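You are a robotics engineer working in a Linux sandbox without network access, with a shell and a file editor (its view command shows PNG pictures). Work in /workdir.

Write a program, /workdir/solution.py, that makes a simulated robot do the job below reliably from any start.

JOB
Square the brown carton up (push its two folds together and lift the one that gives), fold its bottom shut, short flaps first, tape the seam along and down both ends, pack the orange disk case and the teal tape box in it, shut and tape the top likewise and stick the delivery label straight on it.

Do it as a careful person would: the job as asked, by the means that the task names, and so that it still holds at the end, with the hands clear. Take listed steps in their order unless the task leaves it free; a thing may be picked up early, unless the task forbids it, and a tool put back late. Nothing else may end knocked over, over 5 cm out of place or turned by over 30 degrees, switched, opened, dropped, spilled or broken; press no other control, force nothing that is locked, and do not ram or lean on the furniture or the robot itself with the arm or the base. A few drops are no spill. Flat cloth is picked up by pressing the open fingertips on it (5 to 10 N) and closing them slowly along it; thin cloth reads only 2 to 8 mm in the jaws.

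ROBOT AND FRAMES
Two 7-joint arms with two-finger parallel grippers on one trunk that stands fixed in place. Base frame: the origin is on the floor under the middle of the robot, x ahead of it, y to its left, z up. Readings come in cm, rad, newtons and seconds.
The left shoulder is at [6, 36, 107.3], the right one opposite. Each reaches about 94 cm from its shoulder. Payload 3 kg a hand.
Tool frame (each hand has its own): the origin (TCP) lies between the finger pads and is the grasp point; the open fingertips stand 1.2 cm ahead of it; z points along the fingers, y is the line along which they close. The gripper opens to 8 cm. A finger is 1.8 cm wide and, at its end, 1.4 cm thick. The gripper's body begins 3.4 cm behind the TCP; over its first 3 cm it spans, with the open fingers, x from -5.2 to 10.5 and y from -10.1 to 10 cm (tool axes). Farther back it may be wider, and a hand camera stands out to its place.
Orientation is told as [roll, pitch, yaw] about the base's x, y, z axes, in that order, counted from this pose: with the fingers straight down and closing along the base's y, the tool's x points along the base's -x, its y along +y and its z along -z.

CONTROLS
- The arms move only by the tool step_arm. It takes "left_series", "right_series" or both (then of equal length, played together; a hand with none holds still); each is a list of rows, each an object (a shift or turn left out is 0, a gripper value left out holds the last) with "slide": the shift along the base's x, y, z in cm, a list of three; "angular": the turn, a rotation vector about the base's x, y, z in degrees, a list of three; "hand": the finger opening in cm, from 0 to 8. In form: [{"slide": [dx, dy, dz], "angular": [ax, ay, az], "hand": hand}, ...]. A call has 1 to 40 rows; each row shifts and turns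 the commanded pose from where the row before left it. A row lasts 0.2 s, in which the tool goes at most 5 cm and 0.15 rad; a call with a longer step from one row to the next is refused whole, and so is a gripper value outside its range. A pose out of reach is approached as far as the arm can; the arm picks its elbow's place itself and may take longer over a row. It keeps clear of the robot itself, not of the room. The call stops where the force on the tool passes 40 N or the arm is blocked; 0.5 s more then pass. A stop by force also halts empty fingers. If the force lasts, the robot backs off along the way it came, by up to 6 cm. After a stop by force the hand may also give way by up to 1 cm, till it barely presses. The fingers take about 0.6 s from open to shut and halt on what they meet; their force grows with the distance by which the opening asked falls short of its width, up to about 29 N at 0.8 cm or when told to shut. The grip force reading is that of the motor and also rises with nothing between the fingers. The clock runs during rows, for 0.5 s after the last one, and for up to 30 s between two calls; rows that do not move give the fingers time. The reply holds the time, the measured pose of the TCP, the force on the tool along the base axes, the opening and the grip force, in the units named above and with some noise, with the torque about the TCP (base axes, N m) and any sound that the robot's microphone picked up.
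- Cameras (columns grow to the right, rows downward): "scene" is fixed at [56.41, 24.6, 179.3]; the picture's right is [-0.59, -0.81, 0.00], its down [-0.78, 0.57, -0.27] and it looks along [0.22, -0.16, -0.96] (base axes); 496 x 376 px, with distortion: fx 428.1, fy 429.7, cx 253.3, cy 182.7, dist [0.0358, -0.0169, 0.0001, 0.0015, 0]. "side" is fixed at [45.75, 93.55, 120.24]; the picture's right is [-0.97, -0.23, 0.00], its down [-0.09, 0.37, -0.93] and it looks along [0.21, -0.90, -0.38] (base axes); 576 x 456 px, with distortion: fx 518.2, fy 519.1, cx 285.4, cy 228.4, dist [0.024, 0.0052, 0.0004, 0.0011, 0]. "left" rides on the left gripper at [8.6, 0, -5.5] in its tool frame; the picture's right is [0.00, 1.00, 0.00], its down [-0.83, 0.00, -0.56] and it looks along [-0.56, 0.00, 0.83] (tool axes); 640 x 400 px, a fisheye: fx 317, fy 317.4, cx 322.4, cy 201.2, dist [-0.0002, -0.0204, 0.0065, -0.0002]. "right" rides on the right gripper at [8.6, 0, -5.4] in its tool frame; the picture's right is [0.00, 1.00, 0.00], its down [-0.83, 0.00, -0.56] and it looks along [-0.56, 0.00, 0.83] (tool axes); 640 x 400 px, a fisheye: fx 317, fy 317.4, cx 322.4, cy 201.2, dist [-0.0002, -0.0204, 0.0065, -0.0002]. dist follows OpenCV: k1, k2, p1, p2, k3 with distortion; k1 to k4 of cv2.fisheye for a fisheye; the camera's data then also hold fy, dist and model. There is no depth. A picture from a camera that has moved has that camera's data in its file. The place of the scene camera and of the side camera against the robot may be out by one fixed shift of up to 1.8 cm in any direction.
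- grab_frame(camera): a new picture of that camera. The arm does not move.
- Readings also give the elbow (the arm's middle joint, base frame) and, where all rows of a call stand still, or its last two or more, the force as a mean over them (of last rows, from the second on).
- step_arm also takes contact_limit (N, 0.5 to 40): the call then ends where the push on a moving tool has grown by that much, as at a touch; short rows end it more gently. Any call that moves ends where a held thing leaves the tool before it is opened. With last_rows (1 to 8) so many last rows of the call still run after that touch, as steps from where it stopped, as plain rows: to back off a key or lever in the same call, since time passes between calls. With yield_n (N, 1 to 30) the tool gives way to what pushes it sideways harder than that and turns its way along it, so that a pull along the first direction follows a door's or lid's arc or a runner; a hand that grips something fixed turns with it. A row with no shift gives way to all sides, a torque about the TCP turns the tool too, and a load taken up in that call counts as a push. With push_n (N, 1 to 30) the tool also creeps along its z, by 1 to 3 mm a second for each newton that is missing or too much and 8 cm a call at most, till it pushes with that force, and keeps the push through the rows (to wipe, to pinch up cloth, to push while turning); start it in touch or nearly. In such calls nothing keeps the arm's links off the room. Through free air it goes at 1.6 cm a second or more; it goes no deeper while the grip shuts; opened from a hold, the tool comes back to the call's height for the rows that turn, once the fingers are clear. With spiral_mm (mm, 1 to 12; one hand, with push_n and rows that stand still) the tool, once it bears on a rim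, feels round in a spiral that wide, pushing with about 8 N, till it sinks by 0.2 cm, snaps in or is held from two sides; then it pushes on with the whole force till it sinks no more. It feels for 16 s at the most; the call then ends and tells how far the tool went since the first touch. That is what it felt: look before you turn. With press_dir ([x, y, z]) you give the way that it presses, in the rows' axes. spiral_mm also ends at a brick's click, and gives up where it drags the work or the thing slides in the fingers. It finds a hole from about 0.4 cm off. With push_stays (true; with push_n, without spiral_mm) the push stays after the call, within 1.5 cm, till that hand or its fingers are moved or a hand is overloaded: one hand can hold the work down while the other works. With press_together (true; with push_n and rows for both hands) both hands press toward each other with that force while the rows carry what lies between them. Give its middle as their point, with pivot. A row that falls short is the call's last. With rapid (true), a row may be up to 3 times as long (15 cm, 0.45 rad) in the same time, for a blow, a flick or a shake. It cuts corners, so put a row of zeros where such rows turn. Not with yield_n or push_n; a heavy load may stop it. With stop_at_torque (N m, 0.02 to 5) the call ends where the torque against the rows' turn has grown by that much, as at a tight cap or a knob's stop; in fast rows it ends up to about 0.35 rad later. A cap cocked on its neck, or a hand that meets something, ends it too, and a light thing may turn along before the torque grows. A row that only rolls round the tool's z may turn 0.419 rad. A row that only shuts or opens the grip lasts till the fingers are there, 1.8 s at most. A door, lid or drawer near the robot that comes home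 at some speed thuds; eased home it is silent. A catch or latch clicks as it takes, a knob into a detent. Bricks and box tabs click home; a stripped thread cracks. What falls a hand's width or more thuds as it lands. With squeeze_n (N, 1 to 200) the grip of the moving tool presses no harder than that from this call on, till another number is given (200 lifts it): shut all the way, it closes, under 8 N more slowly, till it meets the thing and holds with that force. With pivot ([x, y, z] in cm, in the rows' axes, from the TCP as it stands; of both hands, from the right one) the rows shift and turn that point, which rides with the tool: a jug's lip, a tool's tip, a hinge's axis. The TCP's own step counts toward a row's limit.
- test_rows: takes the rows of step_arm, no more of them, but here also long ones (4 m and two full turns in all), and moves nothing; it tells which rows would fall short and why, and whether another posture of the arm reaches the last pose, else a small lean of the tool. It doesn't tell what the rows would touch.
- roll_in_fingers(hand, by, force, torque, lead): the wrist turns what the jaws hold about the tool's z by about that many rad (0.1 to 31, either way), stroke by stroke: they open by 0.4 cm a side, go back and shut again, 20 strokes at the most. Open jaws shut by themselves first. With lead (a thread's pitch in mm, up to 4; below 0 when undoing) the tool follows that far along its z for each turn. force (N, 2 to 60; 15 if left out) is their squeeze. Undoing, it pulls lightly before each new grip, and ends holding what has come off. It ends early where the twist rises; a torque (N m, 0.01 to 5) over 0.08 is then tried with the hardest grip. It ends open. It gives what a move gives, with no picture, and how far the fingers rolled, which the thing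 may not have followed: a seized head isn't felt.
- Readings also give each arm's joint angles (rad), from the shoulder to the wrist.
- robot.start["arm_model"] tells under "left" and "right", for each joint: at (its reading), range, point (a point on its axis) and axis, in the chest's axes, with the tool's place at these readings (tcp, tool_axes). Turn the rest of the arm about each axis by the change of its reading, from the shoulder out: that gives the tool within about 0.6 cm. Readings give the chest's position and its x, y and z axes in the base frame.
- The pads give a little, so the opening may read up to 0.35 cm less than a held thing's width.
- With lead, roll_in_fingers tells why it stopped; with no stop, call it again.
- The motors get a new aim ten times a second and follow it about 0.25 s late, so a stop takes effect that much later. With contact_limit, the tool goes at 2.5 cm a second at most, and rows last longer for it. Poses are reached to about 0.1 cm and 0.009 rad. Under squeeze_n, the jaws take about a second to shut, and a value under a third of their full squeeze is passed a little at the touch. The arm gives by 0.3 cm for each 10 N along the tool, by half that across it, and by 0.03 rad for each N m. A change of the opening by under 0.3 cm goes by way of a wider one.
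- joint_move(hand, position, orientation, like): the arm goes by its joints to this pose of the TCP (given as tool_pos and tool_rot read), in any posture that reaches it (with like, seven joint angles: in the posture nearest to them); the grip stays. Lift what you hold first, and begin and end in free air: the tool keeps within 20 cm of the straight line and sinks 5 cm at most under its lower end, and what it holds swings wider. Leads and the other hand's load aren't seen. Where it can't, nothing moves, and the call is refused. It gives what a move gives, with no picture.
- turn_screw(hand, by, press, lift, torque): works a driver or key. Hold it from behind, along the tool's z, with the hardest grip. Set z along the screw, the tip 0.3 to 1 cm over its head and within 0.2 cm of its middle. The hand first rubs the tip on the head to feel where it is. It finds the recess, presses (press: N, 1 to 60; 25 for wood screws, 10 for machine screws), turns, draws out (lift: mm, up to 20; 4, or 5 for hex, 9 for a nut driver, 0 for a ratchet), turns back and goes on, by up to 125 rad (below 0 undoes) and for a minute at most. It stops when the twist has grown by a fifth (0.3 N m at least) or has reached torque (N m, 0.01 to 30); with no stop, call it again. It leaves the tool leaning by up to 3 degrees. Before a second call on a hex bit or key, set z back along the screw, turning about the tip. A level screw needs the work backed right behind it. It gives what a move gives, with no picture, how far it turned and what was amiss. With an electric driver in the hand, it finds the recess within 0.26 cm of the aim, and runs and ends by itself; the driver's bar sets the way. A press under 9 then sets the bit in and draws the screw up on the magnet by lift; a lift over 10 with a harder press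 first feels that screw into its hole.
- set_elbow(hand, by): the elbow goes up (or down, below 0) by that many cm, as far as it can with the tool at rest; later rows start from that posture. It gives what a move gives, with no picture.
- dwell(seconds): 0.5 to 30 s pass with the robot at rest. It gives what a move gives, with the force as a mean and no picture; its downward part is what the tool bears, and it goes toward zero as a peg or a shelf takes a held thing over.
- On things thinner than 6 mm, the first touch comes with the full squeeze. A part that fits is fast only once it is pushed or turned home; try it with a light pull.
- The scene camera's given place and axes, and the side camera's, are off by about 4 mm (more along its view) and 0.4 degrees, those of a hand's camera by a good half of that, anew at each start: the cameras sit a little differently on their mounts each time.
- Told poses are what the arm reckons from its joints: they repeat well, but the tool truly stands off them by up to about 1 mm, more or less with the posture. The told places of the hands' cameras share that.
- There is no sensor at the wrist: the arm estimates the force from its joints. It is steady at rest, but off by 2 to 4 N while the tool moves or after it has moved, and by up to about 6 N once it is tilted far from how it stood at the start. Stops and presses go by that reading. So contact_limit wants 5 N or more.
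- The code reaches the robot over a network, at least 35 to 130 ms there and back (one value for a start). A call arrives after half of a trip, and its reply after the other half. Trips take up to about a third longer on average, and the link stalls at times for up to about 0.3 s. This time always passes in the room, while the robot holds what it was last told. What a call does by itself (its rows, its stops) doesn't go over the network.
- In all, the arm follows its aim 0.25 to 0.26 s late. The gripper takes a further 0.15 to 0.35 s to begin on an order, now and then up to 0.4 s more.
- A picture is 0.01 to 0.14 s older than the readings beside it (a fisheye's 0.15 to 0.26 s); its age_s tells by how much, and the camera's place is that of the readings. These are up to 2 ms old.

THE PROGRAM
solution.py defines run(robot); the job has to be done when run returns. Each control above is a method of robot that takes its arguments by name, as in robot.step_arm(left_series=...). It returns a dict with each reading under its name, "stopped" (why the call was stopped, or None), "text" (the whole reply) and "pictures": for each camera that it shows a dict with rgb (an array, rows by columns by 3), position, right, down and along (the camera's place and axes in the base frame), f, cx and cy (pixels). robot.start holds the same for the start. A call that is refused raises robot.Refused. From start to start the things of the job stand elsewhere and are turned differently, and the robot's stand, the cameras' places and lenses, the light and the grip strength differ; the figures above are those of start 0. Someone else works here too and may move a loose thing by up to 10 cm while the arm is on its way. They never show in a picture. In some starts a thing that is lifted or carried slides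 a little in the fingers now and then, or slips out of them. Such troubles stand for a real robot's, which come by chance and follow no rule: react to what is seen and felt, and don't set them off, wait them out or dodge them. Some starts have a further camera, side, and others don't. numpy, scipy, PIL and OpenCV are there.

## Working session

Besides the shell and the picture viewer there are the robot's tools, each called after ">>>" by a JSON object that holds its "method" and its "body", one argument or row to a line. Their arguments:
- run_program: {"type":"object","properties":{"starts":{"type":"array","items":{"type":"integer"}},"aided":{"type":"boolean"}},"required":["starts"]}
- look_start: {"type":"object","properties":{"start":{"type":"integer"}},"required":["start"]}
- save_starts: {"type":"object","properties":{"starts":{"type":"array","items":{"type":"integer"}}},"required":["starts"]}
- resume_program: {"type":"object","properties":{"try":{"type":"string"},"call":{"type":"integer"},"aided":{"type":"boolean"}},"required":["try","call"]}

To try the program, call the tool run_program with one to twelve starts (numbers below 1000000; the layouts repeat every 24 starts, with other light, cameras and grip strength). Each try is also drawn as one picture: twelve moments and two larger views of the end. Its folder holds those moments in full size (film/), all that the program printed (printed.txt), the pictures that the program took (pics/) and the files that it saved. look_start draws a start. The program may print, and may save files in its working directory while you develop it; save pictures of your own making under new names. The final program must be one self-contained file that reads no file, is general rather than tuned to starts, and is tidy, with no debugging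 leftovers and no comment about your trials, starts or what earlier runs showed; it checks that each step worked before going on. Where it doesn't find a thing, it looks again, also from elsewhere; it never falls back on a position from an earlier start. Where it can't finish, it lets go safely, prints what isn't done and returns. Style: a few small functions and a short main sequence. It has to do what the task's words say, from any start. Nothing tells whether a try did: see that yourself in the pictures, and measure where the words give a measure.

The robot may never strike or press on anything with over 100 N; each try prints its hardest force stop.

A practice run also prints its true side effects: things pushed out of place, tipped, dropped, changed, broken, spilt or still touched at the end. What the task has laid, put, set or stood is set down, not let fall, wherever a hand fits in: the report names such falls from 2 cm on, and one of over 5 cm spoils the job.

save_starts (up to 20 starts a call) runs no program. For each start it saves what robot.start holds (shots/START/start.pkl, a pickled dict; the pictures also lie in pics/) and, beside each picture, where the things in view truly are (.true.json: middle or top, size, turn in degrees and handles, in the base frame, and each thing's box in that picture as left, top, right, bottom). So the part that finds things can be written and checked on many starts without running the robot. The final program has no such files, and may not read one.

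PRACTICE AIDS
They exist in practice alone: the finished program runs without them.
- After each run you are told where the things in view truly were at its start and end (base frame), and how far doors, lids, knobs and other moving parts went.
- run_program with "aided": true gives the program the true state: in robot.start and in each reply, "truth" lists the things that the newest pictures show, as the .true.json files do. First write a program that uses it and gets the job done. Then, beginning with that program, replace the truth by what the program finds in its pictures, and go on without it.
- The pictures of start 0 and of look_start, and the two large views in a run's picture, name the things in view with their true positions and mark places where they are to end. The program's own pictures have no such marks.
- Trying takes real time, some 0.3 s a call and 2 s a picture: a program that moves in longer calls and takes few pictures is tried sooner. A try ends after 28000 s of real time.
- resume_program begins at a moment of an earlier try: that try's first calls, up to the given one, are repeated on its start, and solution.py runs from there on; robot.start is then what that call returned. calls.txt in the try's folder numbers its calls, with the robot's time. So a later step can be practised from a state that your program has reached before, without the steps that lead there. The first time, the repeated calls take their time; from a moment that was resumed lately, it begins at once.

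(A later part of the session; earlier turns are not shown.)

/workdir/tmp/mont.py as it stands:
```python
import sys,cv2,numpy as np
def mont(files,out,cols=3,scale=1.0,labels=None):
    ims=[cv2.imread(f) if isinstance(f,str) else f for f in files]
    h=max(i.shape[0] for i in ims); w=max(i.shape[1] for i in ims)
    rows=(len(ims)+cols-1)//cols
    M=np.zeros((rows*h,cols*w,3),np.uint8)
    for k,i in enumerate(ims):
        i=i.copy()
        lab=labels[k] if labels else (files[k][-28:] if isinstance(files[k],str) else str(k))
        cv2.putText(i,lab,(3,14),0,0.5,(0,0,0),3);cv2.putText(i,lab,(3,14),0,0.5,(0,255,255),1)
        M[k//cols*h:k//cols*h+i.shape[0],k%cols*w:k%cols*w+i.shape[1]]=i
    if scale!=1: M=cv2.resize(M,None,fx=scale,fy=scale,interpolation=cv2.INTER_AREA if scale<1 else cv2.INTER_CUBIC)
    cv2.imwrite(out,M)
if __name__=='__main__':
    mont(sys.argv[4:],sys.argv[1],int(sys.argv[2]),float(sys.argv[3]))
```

```bash
cd /workdir; cat dev/lib3.py; echo ------; cat dev/e14.py; echo ------; cat dev/e15.py
```

```text
TIP=V(-0.9,0,1.2); LOW=V(0.9,0,1.2); END=V(0,0,1.2)
HANDS=(('left',1),('right',-1))
def sind(a): return np.sin(np.radians(a))
def cosd(a): return np.cos(np.radians(a))
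def hand(twist=0,side=0,ahead=0):
    """fingers down, twisted about the vertical, then swung to point to the left by side and ahead by ahead"""
    return rot(Y,-ahead)@rot(X,side)@rot(Z,twist)@R0
class Place:
    def __init__(s,c,yaw): s.c=V(c[0],c[1],75); s.yaw=yaw; s.R=rot(Z,yaw)
    def pose(s,p,R,g=None,tip=V(0,0,0)): return s.c+s.R@(V(*p)-R@tip),s.R@R,g
def both(b,pose,steps,**k): return b.path({h:[pose(sg,*st) for st in steps] for h,sg in HANDS},**k)
def find_box(b,name):
    mid,C,th,fl=state(b,name); T=b.T
    ys=[t['yaw'] for n,t in T.items() if n in('brown carton','brown carton inside top')]
    yaw=np.degrees(np.arctan2(C[1,0],C[0,0])) if not ys else ys[0]
    return Place(mid,(yaw+45)%90-45)
def flip(b,box,dest):
    h0,h1,half=11.6,5.95,7.85
    def pose(sg,at,a,h,gap,g=None):
        tilt=15-35*a/180; R=rot(Y,a)@hand(-90*sg,-sg*(90-tilt))
        return at.pose((0,sg*(half+gap+0.9*abs(sind(tilt))),h),R,g,END)
    both(b,pose,[(box,0,h0+12,10,7),(box,0,h0,6),(box,0,h0,1.5)])
    both(b,pose,[(box,0,h0,-0.25)],v=0.5); b.show('hug')
    both(b,pose,[(box,0,18,-0.25)]+[(dest,a,18,-0.25) for a in range(6,181,6)]+[(dest,180,h1+1,-0.25)],v=2); b.show('turned'); state(b,'f1')
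    both(b,pose,[(dest,180,h1-0.05,-0.25),(dest,180,h1,1)],v=0.4)
    both(b,pose,[(dest,180,h1+1,5),(dest,180,h1+18,7)])
def spread(b,box):
    def long(sg,a,lift=0,inset=0,g=None):
        return box.pose((0,sg*(7.5+5.3*sind(a)-inset),9.9+5.3*cosd(a)+lift),hand(-90*sg,-20*sg),g,LOW)
    both(b,long,[(0,9,0,7),(0,4,1.7),(0,0,1.7)])
    both(b,long,[(a,) for a in range(0,101,10)],v=1.5); b.show('long'); state(b,'p0')
    both(b,long,[(70,2,1),(45,6,1),(45,12)])
    short=lambda sg,*a:at_short(box,9.5,sg,*a)
    both(b,short,[(2.2,16,8,10),(2.2,11),(2.2,5.3)])
    both(b,short,[(0,5.3,3.6)]+[(0.9-5.3*sind(a),5.3*cosd(a),3.6) for a in range(12,53,10)],v=1); b.show('short'); state(b,'p1')
    both(b,short,[(-0.5,6,3.6),(0,11,3.6),(0,15,3.6,18)])
def at_short(box,zh,sg,d,h,g=8,aside=0):
    R=hand(-90*sg,-12*sg,0 if sg>0 else 15)
    return box.pose((-sg*(10.675-d),sg*aside,zh+h),R,g,V(0,(g/2+0.7)*np.sign(R[0,1]*sg),1.2))
def pack(b,box,item,high,floor):
    R=hand(-90,22); grip=high-0.1
    b.path({'left':[item.pose((0,0,21),R,8),item.pose((0,0,grip+3),R)]})
    b.go('left',*item.pose((0,0,grip),R),v=1)
    b.go('left',g=0,squeeze_n=25); b.show('item')
    b.path({'left':[item.pose((0,0,21),R),box.pose((0,1,21),R),box.pose((0,1,17),R)]})
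    b.go('left',*box.pose((0,1,floor+grip+0.1),R),v=0.5,contact_limit=7); b.show('in'); state(b,f'in{high}')
    b.go('left',g=7); b.go('left',*box.pose((0,1,14),R),v=1.5); b.go('left',*box.pose((0,1,20),R))
def fold_short(b,box,zh):
    pose=lambda sg,*a:at_short(box,zh,sg,*a)
    both(b,pose,[(-6.3,16,0,14),(-6.3,12,0),(-6.3,4,0)])
    both(b,pose,[(-2.3,4),(-0.9,4),(0.4,3.9),(1.6,3.3),(2.3,2.2),(2.4,0.5),(2.2,-3),(1.6,-3.6)],v=0.7); b.show('deep'); state(b,'fs0')
    b.call('dwell',seconds=5)
    both(b,pose,[(2.2,-3),(2.4,3),(2.4,14)],v=2)
def fold_long(b,box,zh,a0):
    def pose(sg,a,off=0,g=None):
        tilt=np.interp(a,[-45,20],[60,40]); n=0.175+0.9*abs(cosd(tilt+a))+off
        return box.pose((0,sg*(7.675-5.2*sind(a)+n*cosd(a)),zh+5.2*cosd(a)+n*sind(a)),hand(-90*sg,-tilt*sg),g,END)
    def over(sg,y,h,g=None): return box.pose((0,sg*y,zh+h),hand(-90*sg,-55*sg),g,END)
    both(b,over,[(17,14,7),(17,4)])
    both(b,pose,[(a,) for a in range(a0,91,10)],v=1.2); b.show('long'); state(b,'fl0')
    both(b,pose,[(70,1),(45,2)],v=2); both(b,over,[(16,13)])
def hold(b,box,zh,r=5.8):
    at=lambda h,g=None:box.pose((-8.3,0,zh+h),hand(0,0,15),g,LOW)
    b.path({'left':[at(12,8),at(5.5)],'right':[(b.cmd['right'][0]-Y*10+Z*3,None,6),(None,None)]})
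    for a in (45,55,67,80): b.go('left',*at(r*cosd(a)+0.2,2*(7.675-r*sind(a))+0.3*cosd(a)),v=0.3)
    b.go('left',*at(-0.1),v=0.3); b.show('held')
GT=V(-19,3.5,0.2); TG=np.diag([-1.,1,-1])
def take_gun(b,gun):
    b.path({'right':[gun.pose(GT+Z*22,TG,6),gun.pose(GT+Z*2.9,TG)]})
    b.go('right',g=0,squeeze_n=200); b.show('grip')
    b.path({'right':[gun.pose(GT+Z*8,TG),gun.pose(GT+Z*33,TG)]},v=3)
def put_gun(b,gun):
    b.path({'right':[gun.pose(GT+Z*33,TG),gun.pose(GT+Z*4.5,TG)]},v=3,w=6)
    b.go('right',*gun.pose(GT+Z*2.7,TG),v=0.4); b.show('gun down')
    b.go('right',g=6); b.go('right',*gun.pose(GT+Z*25,TG))
def tape(b,box,top):
    def gun(x,z,lean,y=0):
        gx=X*sind(lean)-Z*cosd(lean); G=np.column_stack([gx,np.cross(-Y,gx),-Y])
        return box.pose(V(x,y,top+z)+G@GT,G@TG)
    def roll(*way,**k): return b.path({'right':[gun(*w) for w in way]},**k)
    wall=12.1
    roll((wall+3,8,0,-10),(wall+2,-2,0),(wall+1,-4.4,0),v=3,w=6)
    roll((wall-0.9,-4.4,0),v=0.3); b.show('wall')
    roll((wall-0.9,-0.8,0),*[(10.85+cosd(a),sind(a),0) for a in (0,30,60,90)],(4.5,0.75,0),v=0.6); b.show('top')
    side=lambda y,h:box.pose((0,y,top+h),hand(-90,-45),8,LOW)
    p=b.cmd['left'][0]
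    b.path({'left':[(p+Z*2,None),(p+Z*4+Y*16,None,8),side(12,5),side(5.5,2)]})
    b.go('left',*side(5.5,-0.25),v=0.4); b.show('side')
    roll((0,0.75,10),(-7,0.6,25),(-10.6,0.6,30),(-11.5,1.2,35),(-13,0.5,50),(-13,-0.6,55),v=0.8); b.show('corner')
    roll((-wall+0.5,-0.6,55),(-wall+0.5,-4.4,55),v=0.4); b.show('down')
    roll((-wall+0.5,-4.4,48),(-wall+0.5,-4.4,40),v=0.4,w=3); b.show('cut')
    roll((-wall-3,-4.4,40),(-wall-4,8,30),(-wall,12,10,-22),v=2.5)
    b.path({'left':[side(5.5,2),side(14,14)]},v=2)
------
def run(robot):
    b=Bot(robot); gun=Place((89.8,-43.4),2)
    box=find_box(b,'s0')
    fold_short(b,box,9.5); box=find_box(b,'shorts')
    fold_long(b,box,9.9,-50); box=find_box(b,'longs')
    hold(b,box,9.9); box=find_box(b,'held')
    take_gun(b,gun); tape(b,box,10.1); put_gun(b,gun); find_box(b,'end'); b.snap('end','scene')
------
def lab(b,n):
    r=b.snap(n,'right'); T=truth(r); t=T.get('delivery label',{}); b.show(n); print('     ',{k:t.get(k) for k in('centre','yaw','tilt','foot_top_z','size')})
def run(robot):
    b=Bot(robot); L=Place((89.5,17.5),0)
    at=lambda x,z,tilt,g=None:L.pose((-5.7+x,0,7.5+z),hand(-90,0,90-tilt),g,END)
    b.path({'left':[at(-8,12,50,3),at(-3,0,30)],'right':[(V(72,-25,105),None),camlook(V(83,-6,92),V(86,17,83),Z)]})
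    b.go('left',*at(2.0,0,30),v=1); lab(b,'L0')
    b.go('left',g=0,squeeze_n=200); lab(b,'L1')
    b.go('left',*at(2.0,1.5,30),v=0.5); lab(b,'L2')
    b.go('left',*at(2.0,4,30),v=0.5); lab(b,'L3')
    b.go('left',*at(2.0,8,30),v=0.5); lab(b,'L4')
    b.go('left',*at(-2,12,30),v=1); lab(b,'L5')
    b.go('left',*at(-4,12,10),v=1); lab(b,'L6')
    b.go('left',*at(-4,14,60),v=1); lab(b,'L7')
```

```bash
cd /workdir; cat dev/lib1.py; echo ------; cat dev/mock.py; echo -----; cat tmp/t4.py; echo ----; cat dev/cam.py; echo; cat dev/ik.py
```

```text
TIP=V(-0.9,0,1.2)
def tipped(edge,R,tip=TIP): return edge-R@tip,R
def side_hand(sg,tilt,roll=0):
    """hand on side sg (+1 left), pointing down and inward by tilt, camera outward"""
    return rot(Y,roll)@rot(X,-sg*tilt)@frame(-Z,x=sg*Y)
HANDS=(('left',1),('right',-1))
def park(b,t,dest):
    c=V(*t['centre']); yaw=(t['yaw']-90+170)%180-170
    R=rot(Z,yaw)@R0; z=75+t['size'][2]-0.5
    p=V(c[0],c[1],z); Rp=rot(Z,-90)@R0
    b.path({'left':[(p+Z*10,R,8),(p,R)]})
    b.go('left',g=0,squeeze_n=20)
    q=V(*dest,z+0.1)
    b.path({'left':[(p+Z*7,R),(q+Z*7,Rp),(q,Rp)]})
    b.go('left',g=8); b.go('left',q+Z*14)
def flat(T):
    mid,C,th,fl=fit_truth(T); return V(mid[0],mid[1],75),np.degrees(np.arctan2(C[1,0],C[0,0]))
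def drag(b,c,yaw,goal):
    R=rot(Z,yaw+90)@R0
    b.path({'right':[(c+Z*10,R,8),(c+Z*2.8,R)]})
    b.go('right',c+Z*1.6,v=0.3,contact_limit=6)
    z=b.pose('right')[0][2]*Z
    g=V(goal[0],goal[1],0)
    b.path({'right':[(None,None)]*3+[(V(c[0],c[1],0)*0.5+g*0.5+z,R),(g+z,R0)]},v=1.2,w=3,push_n=6)
    b.go('right',b.pose('right')[0]+Z*12)
def both(b,poses,**k): return b.path({h:[p[h] for p in poses] for h,_ in HANDS},**k)
def square(b,c):
    A=c+Y*18
    def pose(th,gap,dz=0,g=None,back=None):
        t=np.radians(th); cot=1/np.tan(np.radians(max(back or th,1))); off=max(0,2.2-6.5*cot,0.7-10.7*cot)
        return {'left':tipped(A+Y*(off+gap)+Z*(np.interp(th,[16,50],[0.42,0.75])+dz),side_hand(1,np.interp(th,[16,50],[11,20])))+(g,),
                'right':tipped(A-Y*(21+15*np.cos(t)+gap)+Z*(0.42+15*np.sin(t)+dz),side_hand(-1,np.interp(th,[45,100],[15,0])))+(g,)}
    both(b,[pose(2,2,12,5),pose(2,2,1)])
    both(b,[pose(2,1.5),pose(2,-0.65)],v=0.4); b.show('pressed')
    both(b,[pose(*s) for s in [(4,-0.65),(6,-0.65),(10,-0.65),(16,-0.6)]],v=0.4); b.show('16')
    state(b,'q16')
    both(b,[pose(t,-0.15) for t in range(21,112,5)],v=2); b.show('111')
    state(b,'q111')
    both(b,[pose(t,g,back=111) for t,g in ((108,0.2),(104,0.4),(99,0.6),(94,0.8),(88,1.0),(84,2.5))],v=0.6)
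    state(b,'qback')
    both(b,[pose(84,4,0,back=111),pose(84,6,8,back=111)])
    return state(b,'qfree')
def hug(c,half,roll,gap,g=None):
    return {h:tipped(c+Y*sg*(half+gap),rot(Y,roll)@rot(X,-sg*70)@frame(-Z,x=-sg*Y),V(0.9,0,1.2))+(g,) for h,sg in HANDS}
def tip_over(b,c,dest,ext,half,r0,off):
    """ext: (x half towards far, z half below) of the box about c before the turn"""
    both(b,[hug(c+off+Z*12,half,r0,9,6),hug(c+off,half,r0,5),hug(c+off,half,r0,2.5)])
    both(b,[hug(c+off,half,r0,-0.4)],v=0.5); b.show('hug')
    state(b,'hug')
    way=[]
    for a in range(0,91,6):
        t=np.radians(a); p=c+(dest-c)*a/90; p[2]=75+ext[1]*np.cos(t)+ext[0]*np.sin(t)+1.0
        p=p+rot(Y,a)@off
        way.append(hug(p,half,a+r0,-0.4))
    both(b,way); b.show('turned')
    p[2]-=0.95
    both(b,[hug(p,half,r0+90,-0.4)],v=0.4); b.show('down')
    state(b,'down')
    both(b,[hug(p,half,r0+90,0.6)],v=0.5); both(b,[hug(p,half,r0+90,6),hug(p+Z*14,half,r0+90,10)])
    return state(b,'stood')
LOW=V(0.9,0,1.2)
def sides(c,out,h,tilt,g=None):
    return {n:tipped(V(c[0],c[1]+sg*out,h),side_hand(sg,tilt),LOW)+(g,) for n,sg in HANDS}
def short_flaps(b,c,zh):
    both(b,[sides(c,20,zh+10,60,8),sides(c,13.5,zh+5,60)])
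    both(b,[sides(c,8.1,zh+5,60)],v=1); b.show('in'); state(b,'a0')
    for k,h in enumerate((2.5,0.2,-1.0)):
        both(b,[sides(c,8.1,zh+h,60)],v=0.6); b.show(f'h{h}'); state(b,f'a{k+1}')
    both(b,[sides(c,8.1,zh+3,60),sides(c,20,zh+11,60)],v=1.5); state(b,'a4')
def pinch_yaw(b,c,goal,ztop):
    R=rot(Z,90)@R0; p=V(c[0]-7.675,c[1],ztop-2)
    
    b.path({'right':[(b.cmd['right'][0]+Z*8,R,5),(p+Z*6,R),(p,R)]})
    b.go('right',g=0,squeeze_n=200); b.show('pinch')
    b.go('right',p+Z*1.2,v=0.6); state(b,'y0'); b.show('lift')
    way=[]
    for a in range(6,91,6):
        q=c+(goal-c)*a/90; way.append((V(q[0],q[1],ztop-0.8)-rot(Z,a)@X*7.675,rot(Z,a)@R))
    b.path({'right':way}); state(b,'y1')
    b.go('right',way[-1][0]-Z*1.2,v=0.6); b.go('right',g=4); b.go('right',way[-1][0]+Z*6)
    return state(b,'y2')
def long_flaps(b,c,zh):
    both(b,[sides(c,18,zh+14,40,6),sides(c,11,zh+6,40)])
    both(b,[sides(c,7.5,zh+5.5,40),sides(c,5.2,zh+4.8,40)],v=1); b.show('l30'); state(b,'l0')
    both(b,[sides(c,3.6,zh+3,40),sides(c,3,zh+1.2,40)],v=1); b.show('l75'); state(b,'l1')
    both(b,[sides(c,3,zh+0.1,40)],v=0.5); b.show('l90'); state(b,'l2')
    both(b,[sides(c,4,zh+4,40),sides(c,14,zh+12,40)],v=2); return state(b,'l3')
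------
import numpy as np, itertools
from scipy.spatial.transform import Rotation as Rot
from scipy.spatial import cKDTree
import ik
R0=np.diag([-1.,1,-1])
def box(x,y,z,st=1.2):
    ax=[np.linspace(a,b,max(2,int((b-a)/st)+2)) for a,b in (x,y,z)]
    return np.array([p for p in itertools.product(*ax) if any(abs(p[i]-l[0])<1e-9 or abs(p[i]-l[1])<1e-9 for i,l in enumerate((x,y,z)))])
def ball(r,n=80):
    i=np.arange(n)+0.5; z=1-2*i/n; a=i*2.39996; return r*np.c_[np.sqrt(1-z*z)*np.cos(a),np.sqrt(1-z*z)*np.sin(a),z]
BODY=np.vstack([box((-2.2,2.2),(-10.1,10.1),(-7,-3.4)),box((-3.2,3.2),(-10.1,10.1),(-11.5,-7)),box((-5.2,-2.9),(-2.1,2.1),(-8.6,-4.2)),box((7.6,10.3),(-1.3,1.3),(-6.9,-4.1))]+[ball(5)+[0,0,z] for z in (-15,-19,-23)])
def hand_pts(g):
    return np.vstack([BODY]+[box((-0.9,0.9),sorted((s*g/2,s*(g/2+1.4))),(-3.4,1.2)) for s in (1,-1)])
class Mock:
    class Refused(Exception): pass
    def __init__(s,q=None,quiet=False):
        s.q={h:np.array(q[h] if q else ik.Q0[h]) for h in ('left','right')}; s.g={'left':8,'right':8}; s.t=0; s.n=0; s.quiet=quiet
        s.cmd={h:ik.fk(h,s.q[h])[:2] for h in s.q}; s.start=s.read(); s.obst={}
    def read(s):
        r={'stopped':None,'text':'','time_s':round(s.t,1)}
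        for h,q in s.q.items():
            p,R,P,A=ik.fk(h,q)
            r.update({h+'_tool_pos':p.round(2).tolist(),h+'_tool_rot':Rot.from_matrix(R@R0.T).as_euler('xyz').tolist(),h+'_contact_force':[0,0,0],h+'_wrist_torque':[0,0,0],h+'_opening':s.g[h],h+'_grip_force':0,h+'_joint angles':q.round(2).tolist()})
        return r
    def pts(s,h):
        p,R,P,A=ik.fk(h,s.q[h])
        arm=[ball(r,50)+P[3]+(P[4]-P[3])*t for t,r in ((0,6.5),(0.25,6.5),(0.5,5.5),(0.75,5),(1,6))]
        return np.vstack([p+hand_pts(s.g[h])@R.T]+arm)
    def step_arm(s,left_series=None,right_series=None,**k):
        ser={h:r for h,r in (('left',left_series),('right',right_series)) if r}; n=len(next(iter(ser.values()))); assert n<=40
        mg={h:(9,0) for h in ser}; err={h:0 for h in ser}; low={h:999 for h in ser}; dmin=999
        for i in range(n):
            for h,rows in ser.items():
                row=rows[i]; p,R=s.cmd[h]; d=np.array(row.get('slide',[0,0,0])); a=np.radians(row.get('angular',[0,0,0]))
                assert np.linalg.norm(d)<=5.001 and np.linalg.norm(a)<=0.1501,(h,i,d,a)
                s.cmd[h]=(p+d,Rot.from_rotvec(a).as_matrix()@R); s.g[h]=row.get('hand',s.g[h])
                s.q[h],ep,er,P=ik.ik(h,s.q[h],*s.cmd[h]); lo,hi=ik.lim(h).T; m=np.minimum(s.q[h]-lo,hi-s.q[h])
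                mg[h]=min(mg[h],(round(m.min(),2),int(m.argmin())+1)); err[h]=max(err[h],ep+10*er)
            A={h:s.pts(h) for h in s.q}
            for h in ser: low[h]=min(low[h],A[h][A[h][:,0]>50][:,2].min() if (A[h][:,0]>50).any() else 999)
            dmin=min(dmin,cKDTree(A['left']).query(A['right'])[0].min())
        s.t+=0.2*n+0.6; s.n+=1
        bad=dmin<2 or any(mg[h][0]<0.2 or err[h]>0.15 for h in ser)
        if bad or not s.quiet: print('!!' if bad else '  ',s.n,f'rows {n} gap {dmin:.1f}',*[f'| {h[0]} margin {mg[h][0]} j{mg[h][1]} err {err[h]:.1f} low {low[h]:.1f}' for h in ser])
        return s.read()
    def dwell(s,seconds): s.t+=seconds; return s.read()
-----
import sys,warnings; sys.path.insert(0,'/workdir/dev'); warnings.simplefilter('ignore')
exec(open('/workdir/solution.py').read()); from mock import Mock
m=Mock(); Bot.show=lambda s,t='':print('      --',t,s.last['left_joint angles']); Bot.snap=lambda *a:{}; Bot.T={}
state=lambda *a,**k:(V(66.1,-8.2,0),np.eye(3),90,{})
b=Bot(m); m.quiet=True; b.go('left',V(66.5,5.5,99.4),hand(-90,-45)); b.go('right',V(70.6,-40.9,100),hand()); m.start=m.read(); m.quiet=False
run(m)
----
import numpy as np, cv2
def project(pic, P):
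    P=np.asarray(P,float); d=P-pic['position']
    x,y,z=d@pic['right'],d@pic['down'],d@pic['along']
    k=pic['dist']
    if pic['model']=='fisheye':
        r=np.hypot(x,y)+1e-12; t=np.arctan2(r,z); t2=t*t
        s=t*(1+t2*(k[0]+t2*(k[1]+t2*(k[2]+t2*k[3]))))/r
        a,b=x*s,y*s
    else:
        x,y=x/z,y/z; r2=x*x+y*y; s=1+r2*(k[0]+r2*(k[1]+r2*k[4]))
        a=x*s+2*k[2]*x*y+k[3]*(r2+2*x*x); b=y*s+k[2]*(r2+2*y*y)+2*k[3]*x*y
    return np.stack([pic['cx']+pic['f']*a,pic['cy']+pic['fy']*b],-1)
def ray(pic,uv):
    uv=np.asarray(uv,float).reshape(-1,1,2)
    K=np.array([[pic['f'],0,pic['cx']],[0,pic['fy'],pic['cy']],[0,0,1]])
    n=(cv2.fisheye.undistortPoints(uv,K,np.array(pic['dist'],float)) if pic['model']=='fisheye' else cv2.undistortPoints(uv,K,np.array(pic['dist'],float))).reshape(-1,2)
    return n[:,:1]*pic['right']+n[:,1:]*pic['down']+pic['along']
def onz(pic,uv,z):
    r=ray(pic,uv); return pic['position']+r*((z-pic['position'][2])/r[:,2])[:,None]
def rectify(pic,z,x0,x1,y0,y1,res):
    xs=np.arange(x1,x0,-res); ys=np.arange(y1,y0,-res)
    P=np.stack([*np.meshgrid(xs,ys,indexing='ij'),np.full((len(xs),len(ys)),z)],-1)
    m=project(pic,P).astype(np.float32)
    return cv2.remap(pic['rgb'],m[...,0],m[...,1],cv2.INTER_LINEAR)
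def gridded(pic,z,x0,x1,y0,y1,res,step):
    im=rectify(pic,z,x0,x1,y0,y1,res)[...,::-1].copy(); o=im.copy()
    for x in np.arange(np.ceil(x0/step)*step,x1,step):
        r=int(round((x1-x)/res)); cv2.line(o,(0,r),(im.shape[1],r),(255,255,0),1); 
    for y in np.arange(np.ceil(y0/step)*step,y1,step):
        c=int(round((y1-y)/res)); cv2.line(o,(c,0),(c,im.shape[0]),(255,255,0),1)
    im=cv2.addWeighted(im,0.7,o,0.3,0)
    for x in np.arange(np.ceil(x0/step)*step,x1,step): cv2.putText(im,f'{x:g}',(0,int((x1-x)/res)),0,0.35,(255,255,255),1)
    for y in np.arange(np.ceil(y0/step)*step,y1,step): cv2.putText(im,f'{y:g}',(int((y1-y)/res)-8,im.shape[0]-3),0,0.35,(255,255,255),1)
    return im

import numpy as np, pickle
from scipy.spatial.transform import Rotation as Rot
S=pickle.load(open('/workdir/shots/14/start.pkl','rb'))
CH=np.array([0,0,107.3])
def rod(a,t):
    K=np.array([[0,-a[2],a[1]],[a[2],0,-a[0]],[-a[1],a[0],0]]); return np.eye(3)+np.sin(t)*K+(1-np.cos(t))*K@K
def fk(h,q):
    m=S['arm_model'][h]; R=np.eye(3); t=np.zeros(3); P=[];A=[]
    for a,p,q0,qi in zip(m['axis'],m['point'],m['at'],q):
        a=np.array(a)/np.linalg.norm(a); p=np.array(p)
        P.append(R@p+t+CH); A.append(R@a)
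        Q=rod(a,qi-q0); t=t+R@(p-Q@p); R=R@Q
    return R@np.array(m['tcp'])+t+CH, R@np.array(m['tool_axes']).T, np.array(P), np.array(A)
def lim(h): return np.array(S['arm_model'][h]['range'])
def ik(h,q,p,R,it=30,avoid=0.25):
    q=np.array(q,float); lo,hi=lim(h).T
    for _ in range(it):
        pp,RR,P,A=fk(h,q)
        e=np.r_[(p-pp)/30,Rot.from_matrix(R@RR.T).as_rotvec()]
        J=np.vstack([np.cross(A,pp-P).T/30,A.T])
        Ji=J.T@np.linalg.inv(J@J.T+1e-4*np.eye(6))
        g=np.clip(lo+0.5-q,0,None)-np.clip(q-hi+0.5,0,None)
        dq=Ji@e+(np.eye(7)-Ji@J)@g*avoid
        dq*=min(1,0.2/(np.abs(dq).max()+1e-9))
        q=np.clip(q+dq,lo,hi)
        if np.abs(e).max()<2e-4 and _>2: break
    pp,RR,P,A=fk(h,q)
    return q,np.linalg.norm(p-pp),Rot.from_matrix(R@RR.T).magnitude(),P
def follow(h,q,way,verbose=True,tag=None):
    q=np.array(q,float); lo,hi=lim(h).T; worst=9
    for k,(p,R) in enumerate(way):
        p0,R0,_,_=fk(h,q); rv=Rot.from_matrix(R@R0.T).as_rotvec()
        n=int(max(1,np.linalg.norm(p-p0)/4,np.linalg.norm(rv)/0.12)); wm=9; we=0
        for i in range(1,n+1):
            q,ep,er,P=ik(h,q,p0+(p-p0)*i/n,Rot.from_rotvec(rv*i/n).as_matrix()@R0)
            wm=min(wm,np.minimum(q-lo,hi-q).min()); we=max(we,ep+er*10)
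        worst=min(worst,wm if we<0.3 else -we)
        if verbose: print(tag[k] if tag else k,'q',np.round(q,2),'margin %.2f err %.2f'%(wm,we),'elbow',np.round(P[3]),'wrist',np.round(P[4]))
    return q,worst
Q0={h:np.array(S['arm_model'][h]['at']) for h in ('left','right')}
```

```bash
cd /workdir; cat shots/14/pics/*scene*.true.json | python3 -c "
import json,sys
t=json.load(sys.stdin)
t=t.get('things',t) if isinstance(t,dict) else t
for x in t:
    if 'flap' in x['name'] or 'wall' in x['name']: continue
    print(x)
"; ls shots/14/pics; ls runs/023_start14
```

```text
{'name': 'brown carton', 'centre': [70.3, -3.3, 75.2], 'size': [21.0, 9.6, 0.4], 'yaw': -100.0, 'tilt': 0, 'foot_top_z': [75.0, 75.3]}
{'name': 'orange disk case', 'centre': [57.4, 18.0, 76.7], 'size': [5.5, 10.5, 3.4], 'yaw': -9.0, 'tilt': 0, 'foot_top_z': [75.0, 78.4], 'box': [183, 215, 219, 235]}
{'name': 'brown carton inside', 'top': [66.2, -2.5, 82.8], 'size': [19.8, 13.8], 'yaw': -100.0}
{'name': 'teal tape box', 'centre': [70.2, 26.7, 76.2], 'size': [5.6, 8.0, 2.4], 'yaw': 119.0, 'tilt': 0, 'foot_top_z': [75.0, 77.4], 'box': [152, 175, 183, 201]}
{'name': 'delivery label', 'centre': [89.5, 17.5, 82.5], 'size': [7.6, 11.4, 0.0], 'yaw': -90.0, 'tilt': 0, 'foot_top_z': [82.4, 82.6], 'box': [166, 99, 197, 140]}
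{'name': 'label feeder', 'centre': [92.1, 17.5, 78.7], 'size': [12.0, 11.8, 7.5], 'yaw': -90.0, 'tilt': 0, 'foot_top_z': [75.0, 82.5], 'box': [158, 90, 206, 137]}
000_left.json
000_left.png
000_left.true.json
000_right.json
000_right.png
000_right.true.json
000_scene.json
000_scene.png
000_scene.true.json
000_side.json
000_side.png
000_side.true.json
calls.txt
end_scene.pkl
end_scene.png
end_side.pkl
end_side.png
film
film.png
fl0_side.pkl
fl0_side.png
fs0_side.pkl
fs0_side.png
fs4_side.pkl
fs4_side.png
fs8_side.pkl
fs8_side.png
held_side.pkl
held_side.png
longs_side.pkl
longs_side.png
pics
printed.txt
r5_side.pkl
r5_side.png
r_side.pkl
r_side.png
s0_side.pkl
s0_side.png
shorts_side.pkl
shorts_side.png
solution.py
```

View /workdir/start0/pics/000_side.png

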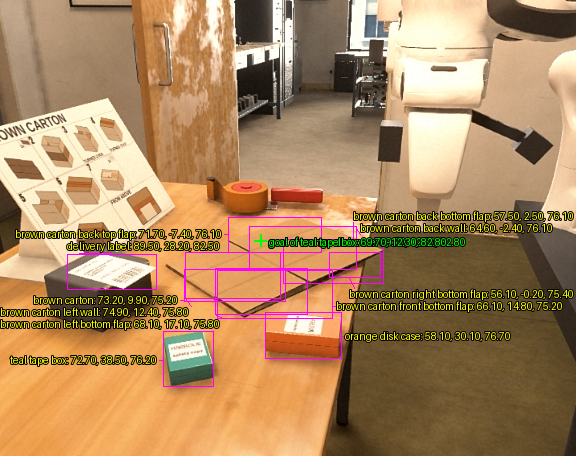

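View /workdir/start0/pics/000_scene.png

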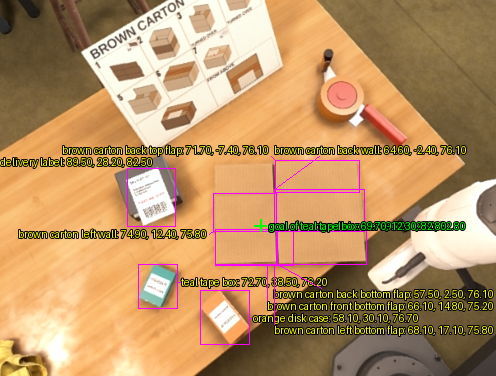

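```bash
cd /workdir; python3 -c "
import pickle
for f in ['runs/023_start14/end_scene.pkl','runs/023_start14/end_side.pkl']:
    pic,t=pickle.load(open(f,'rb'))
    t=t.get('things',t) if isinstance(t,dict) else t
    for x in t: print(x)
    print()
"; ls runs/023_start14/film; tail -5 runs/023_start14/calls.txt
```

```text
{'name': 'brown carton', 'centre': [66.4, -16.4, 80.0], 'size': [21.0, 9.6, 0.4], 'yaw': 180.0, 'tilt': 90, 'foot_top_z': [75.2, 84.8]}
{'name': 'orange disk case', 'centre': [66.1, -7.8, 77.1], 'size': [5.5, 10.5, 3.4], 'yaw': 0.0, 'tilt': 0, 'foot_top_z': [75.3, 78.8]}
{'name': 'teal tape box', 'centre': [66.2, -7.8, 80.0], 'size': [5.6, 8.0, 2.4], 'yaw': 0.0, 'tilt': 0, 'foot_top_z': [78.7, 81.2]}
{'name': 'delivery label', 'centre': [89.5, 17.5, 82.5], 'size': [7.6, 11.4, 0.0], 'yaw': -90.0, 'tilt': 0, 'foot_top_z': [82.4, 82.6]}
{'name': 'brown carton back top flap', 'centre': [65.9, -4.9, 84.8], 'handles': [[65.8, -7.9, 84.7]], 'moves': 'turns', 'axis': [1.0, -0.01, 0.0], 'pivot': [65.9, -1.1, 84.8], 'now': 90.5, 'shut_open': [90.0, 0.0]}
{'name': 'brown carton back wall', 'centre': [65.9, -1.1, 80.0], 'moves': 'turns', 'axis': [0.0, 0.0, -1.0], 'pivot': [55.4, -1.2, 80.0], 'now': 92.5, 'shut_open': [90.0, 0.0]}
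{'name': 'brown carton right top flap', 'centre': [59.2, -8.5, 83.9], 'handles': [[62.2, -8.4, 83.5]], 'moves': 'turns', 'axis': [-0.04, 1.0, 0.0], 'pivot': [55.5, -8.7, 84.4], 'now': 97.5, 'shut_open': [90.0, 0.0]}
{'name': 'brown carton left top flap', 'centre': [73.1, -9.0, 83.6], 'handles': [[70.2, -9.1, 82.9]], 'moves': 'turns', 'axis': [0.04, -1.0, 0.0], 'pivot': [76.8, -8.8, 84.4], 'now': 102.5, 'shut_open': [90.0, 0.0]}
{'name': 'brown carton front top flap', 'centre': [66.4, -12.6, 84.8], 'handles': [[66.5, -9.6, 84.7]], 'moves': 'turns', 'axis': [-1.0, 0.01, 0.0], 'pivot': [66.4, -16.4, 84.8], 'now': 90.6, 'shut_open': [90.0, 0.0]}
{'name': 'red tape gun', 'centre': [75.7, -39.0, 77.9], 'size': [30.7, 12.5, 5.8], 'yaw': 2.0, 'tilt': 0, 'foot_top_z': [75.0, 80.8], 'handles': [[66.4, -41.1, 77.9]]}
{'name': 'brown carton left wall', 'centre': [76.8, -8.8, 80.0], 'moves': 'turns', 'axis': [0.0, 0.0, -1.0], 'pivot': [76.4, -1.3, 80.0], 'now': 87.5, 'shut_open': [90.0, 0.0]}
{'name': 'brown carton back bottom flap', 'centre': [65.9, -4.9, 75.2], 'handles': [[62.4, -7.8, 75.2]], 'moves': 'turns', 'axis': [-1.0, 0.01, 0.0], 'pivot': [65.9, -1.1, 75.2], 'now': 90.1, 'shut_open': [90.0, 0.0]}
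{'name': 'brown carton right wall', 'centre': [55.5, -8.7, 80.0], 'moves': 'turns', 'axis': [0.0, 0.0, -1.0], 'pivot': [55.9, -16.2, 80.0], 'now': 87.5, 'shut_open': [90.0, 0.0]}
{'name': 'brown carton right bottom flap', 'centre': [59.3, -8.5, 75.7], 'handles': [[62.3, -10.8, 75.9]], 'moves': 'turns', 'axis': [0.04, -1.0, 0.0], 'pivot': [55.5, -8.7, 75.6], 'now': 92.6, 'shut_open': [90.0, 0.0]}
{'name': 'brown carton left bottom flap', 'centre': [73.0, -9.0, 75.5], 'handles': [[70.0, -6.7, 75.5]], 'moves': 'turns', 'axis': [-0.04, 1.0, 0.0], 'pivot': [76.8, -8.8, 75.6], 'now': 89.8, 'shut_open': [90.0, 0.0]}
{'name': 'brown carton front bottom flap', 'centre': [66.4, -12.6, 75.2], 'handles': [[69.9, -9.7, 75.2]], 'moves': 'turns', 'axis': [1.0, -0.01, 0.0], 'pivot': [66.4, -16.4, 75.2], 'now': 90.1, 'shut_open': [90.0, 0.0]}

{'name': 'brown carton', 'centre': [66.4, -16.4, 80.0], 'size': [21.0, 9.6, 0.4], 'yaw': 180.0, 'tilt': 90, 'foot_top_z': [75.2, 84.8]}
{'name': 'orange disk case', 'centre': [66.1, -7.8, 77.1], 'size': [5.5, 10.5, 3.4], 'yaw': 0.0, 'tilt': 0, 'foot_top_z': [75.3, 78.8]}
{'name': 'teal tape box', 'centre': [66.2, -7.8, 80.0], 'size': [5.6, 8.0, 2.4], 'yaw': 0.0, 'tilt': 0, 'foot_top_z': [78.7, 81.2]}
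{'name': 'delivery label', 'centre': [89.5, 17.5, 82.5], 'size': [7.6, 11.4, 0.0], 'yaw': -90.0, 'tilt': 0, 'foot_top_z': [82.4, 82.6]}
{'name': 'brown carton back top flap', 'centre': [65.9, -4.9, 84.8], 'handles': [[65.8, -7.9, 84.7]], 'moves': 'turns', 'axis': [1.0, -0.01, 0.0], 'pivot': [65.9, -1.1, 84.8], 'now': 90.5, 'shut_open': [90.0, 0.0]}
{'name': 'brown carton back wall', 'centre': [65.9, -1.1, 80.0], 'moves': 'turns', 'axis': [0.0, 0.0, -1.0], 'pivot': [55.4, -1.2, 80.0], 'now': 92.5, 'shut_open': [90.0, 0.0]}
{'name': 'brown carton right top flap', 'centre': [59.2, -8.5, 83.9], 'handles': [[62.2, -8.4, 83.5]], 'moves': 'turns', 'axis': [-0.04, 1.0, 0.0], 'pivot': [55.5, -8.7, 84.4], 'now': 97.5, 'shut_open': [90.0, 0.0]}
{'name': 'brown carton left top flap', 'centre': [73.1, -9.0, 83.6], 'handles': [[70.2, -9.1, 82.9]], 'moves': 'turns', 'axis': [0.04, -1.0, 0.0], 'pivot': [76.8, -8.8, 84.4], 'now': 102.5, 'shut_open': [90.0, 0.0]}
{'name': 'brown carton front top flap', 'centre': [66.4, -12.6, 84.8], 'handles': [[66.5, -9.6, 84.7]], 'moves': 'turns', 'axis': [-1.0, 0.01, 0.0], 'pivot': [66.4, -16.4, 84.8], 'now': 90.6, 'shut_open': [90.0, 0.0]}
{'name': 'red tape gun', 'centre': [75.7, -39.0, 77.9], 'size': [30.7, 12.5, 5.8], 'yaw': 2.0, 'tilt': 0, 'foot_top_z': [75.0, 80.8], 'handles': [[66.4, -41.1, 77.9]]}
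{'name': 'brown carton left wall', 'centre': [76.8, -8.8, 80.0], 'moves': 'turns', 'axis': [0.0, 0.0, -1.0], 'pivot': [76.4, -1.3, 80.0], 'now': 87.5, 'shut_open': [90.0, 0.0]}
{'name': 'brown carton back bottom flap', 'centre': [65.9, -4.9, 75.2], 'handles': [[62.4, -7.8, 75.2]], 'moves': 'turns', 'axis': [-1.0, 0.01, 0.0], 'pivot': [65.9, -1.1, 75.2], 'now': 90.1, 'shut_open': [90.0, 0.0]}
{'name': 'brown carton right wall', 'centre': [55.5, -8.7, 80.0], 'moves': 'turns', 'axis': [0.0, 0.0, -1.0], 'pivot': [55.9, -16.2, 80.0], 'now': 87.5, 'shut_open': [90.0, 0.0]}
{'name': 'brown carton right bottom flap', 'centre': [59.3, -8.5, 75.7], 'handles': [[62.3, -10.8, 75.9]], 'moves': 'turns', 'axis': [0.04, -1.0, 0.0], 'pivot': [55.5, -8.7, 75.6], 'now': 92.6, 'shut_open': [90.0, 0.0]}
{'name': 'brown carton left bottom flap', 'centre': [73.0, -9.0, 75.5], 'handles': [[70.0, -6.7, 75.5]], 'moves': 'turns', 'axis': [-0.04, 1.0, 0.0], 'pivot': [76.8, -8.8, 75.6], 'now': 89.8, 'shut_open': [90.0, 0.0]}
{'name': 'brown carton front bottom flap', 'centre': [66.4, -12.6, 75.2], 'handles': [[69.9, -9.7, 75.2]], 'moves': 'turns', 'axis': [1.0, -0.01, 0.0], 'pivot': [66.4, -16.4, 75.2], 'now': 90.1, 'shut_open': [90.0, 0.0]}

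00_310s.png
01_330s.png
02_351s.png
03_351s.png
04_370s.png
05_391s.png
06_413s.png
07_435s.png
08_459s.png
09_459s.png
10_475s.png
11_475s.png
226 471.1 s step_arm
227 472.5 s step_arm
228 474.5 s step_arm
229 474.6 s grab_frame
230 474.8 s grab_frame
```

View /workdir/runs/023_start14/film.png

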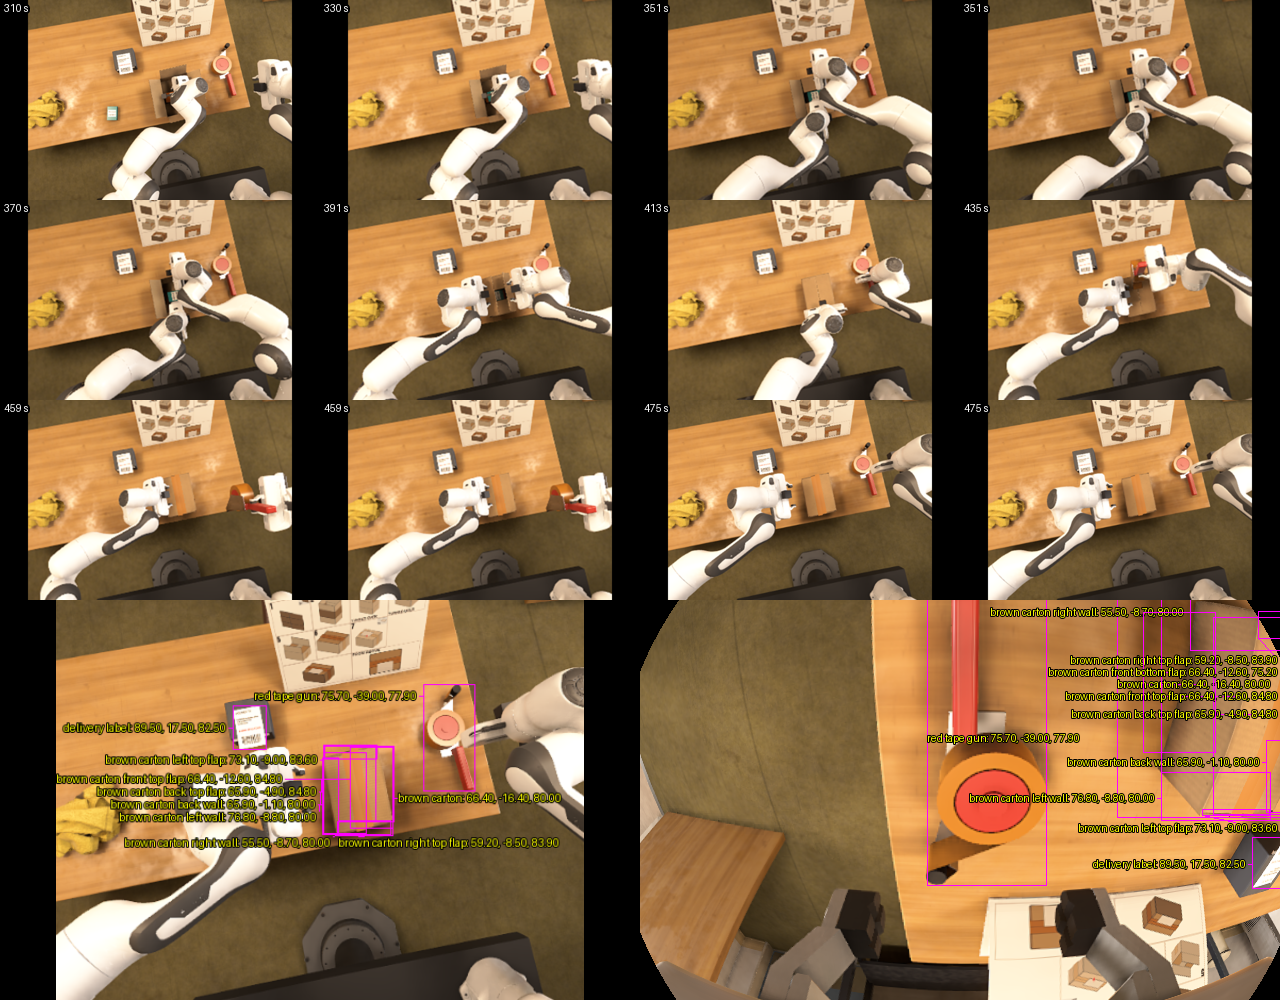

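```bash
cd /workdir; ls tmp | head -100; ls runs/003_start1 runs/004_start1 | head -80
```

```text
a.png
b.png
crop.py
mont.py
t1.py
t2.py
t3.py
t4.py
runs/003_start1:
calls.txt
card0_right.pkl
card0_right.png
card1_right.pkl
card1_right.png
card2_right.pkl
card2_right.png
end_scene.pkl
end_scene.png
end_side.pkl
end_side.png
film
film.png
gun0_right.pkl
gun0_right.png
gun1_right.pkl
gun1_right.png
gun2_right.pkl
gun2_right.png
lab0_left.pkl
lab0_left.png
lab1_left.pkl
lab1_left.png
pics
printed.txt
solution.py

runs/004_start1:
calls.txt
film
film.png
gun0_right.pkl
gun0_right.png
gun1_right.pkl
gun1_right.png
gun2_right.pkl
gun2_right.png
h0_right.pkl
h0_right.png
h1_right.pkl
h1_right.png
h2_right.pkl
h2_right.png
h3_left.pkl
h3_left.png
pics
printed.txt
solution.py
```

```bash
cd /workdir; python3 tmp/mont.py tmp/a.png 2 1 runs/003_start1/card0_right.png runs/003_start1/card1_right.png runs/003_start1/lab0_left.png runs/003_start1/lab1_left.png
```

```text
(no output)
```

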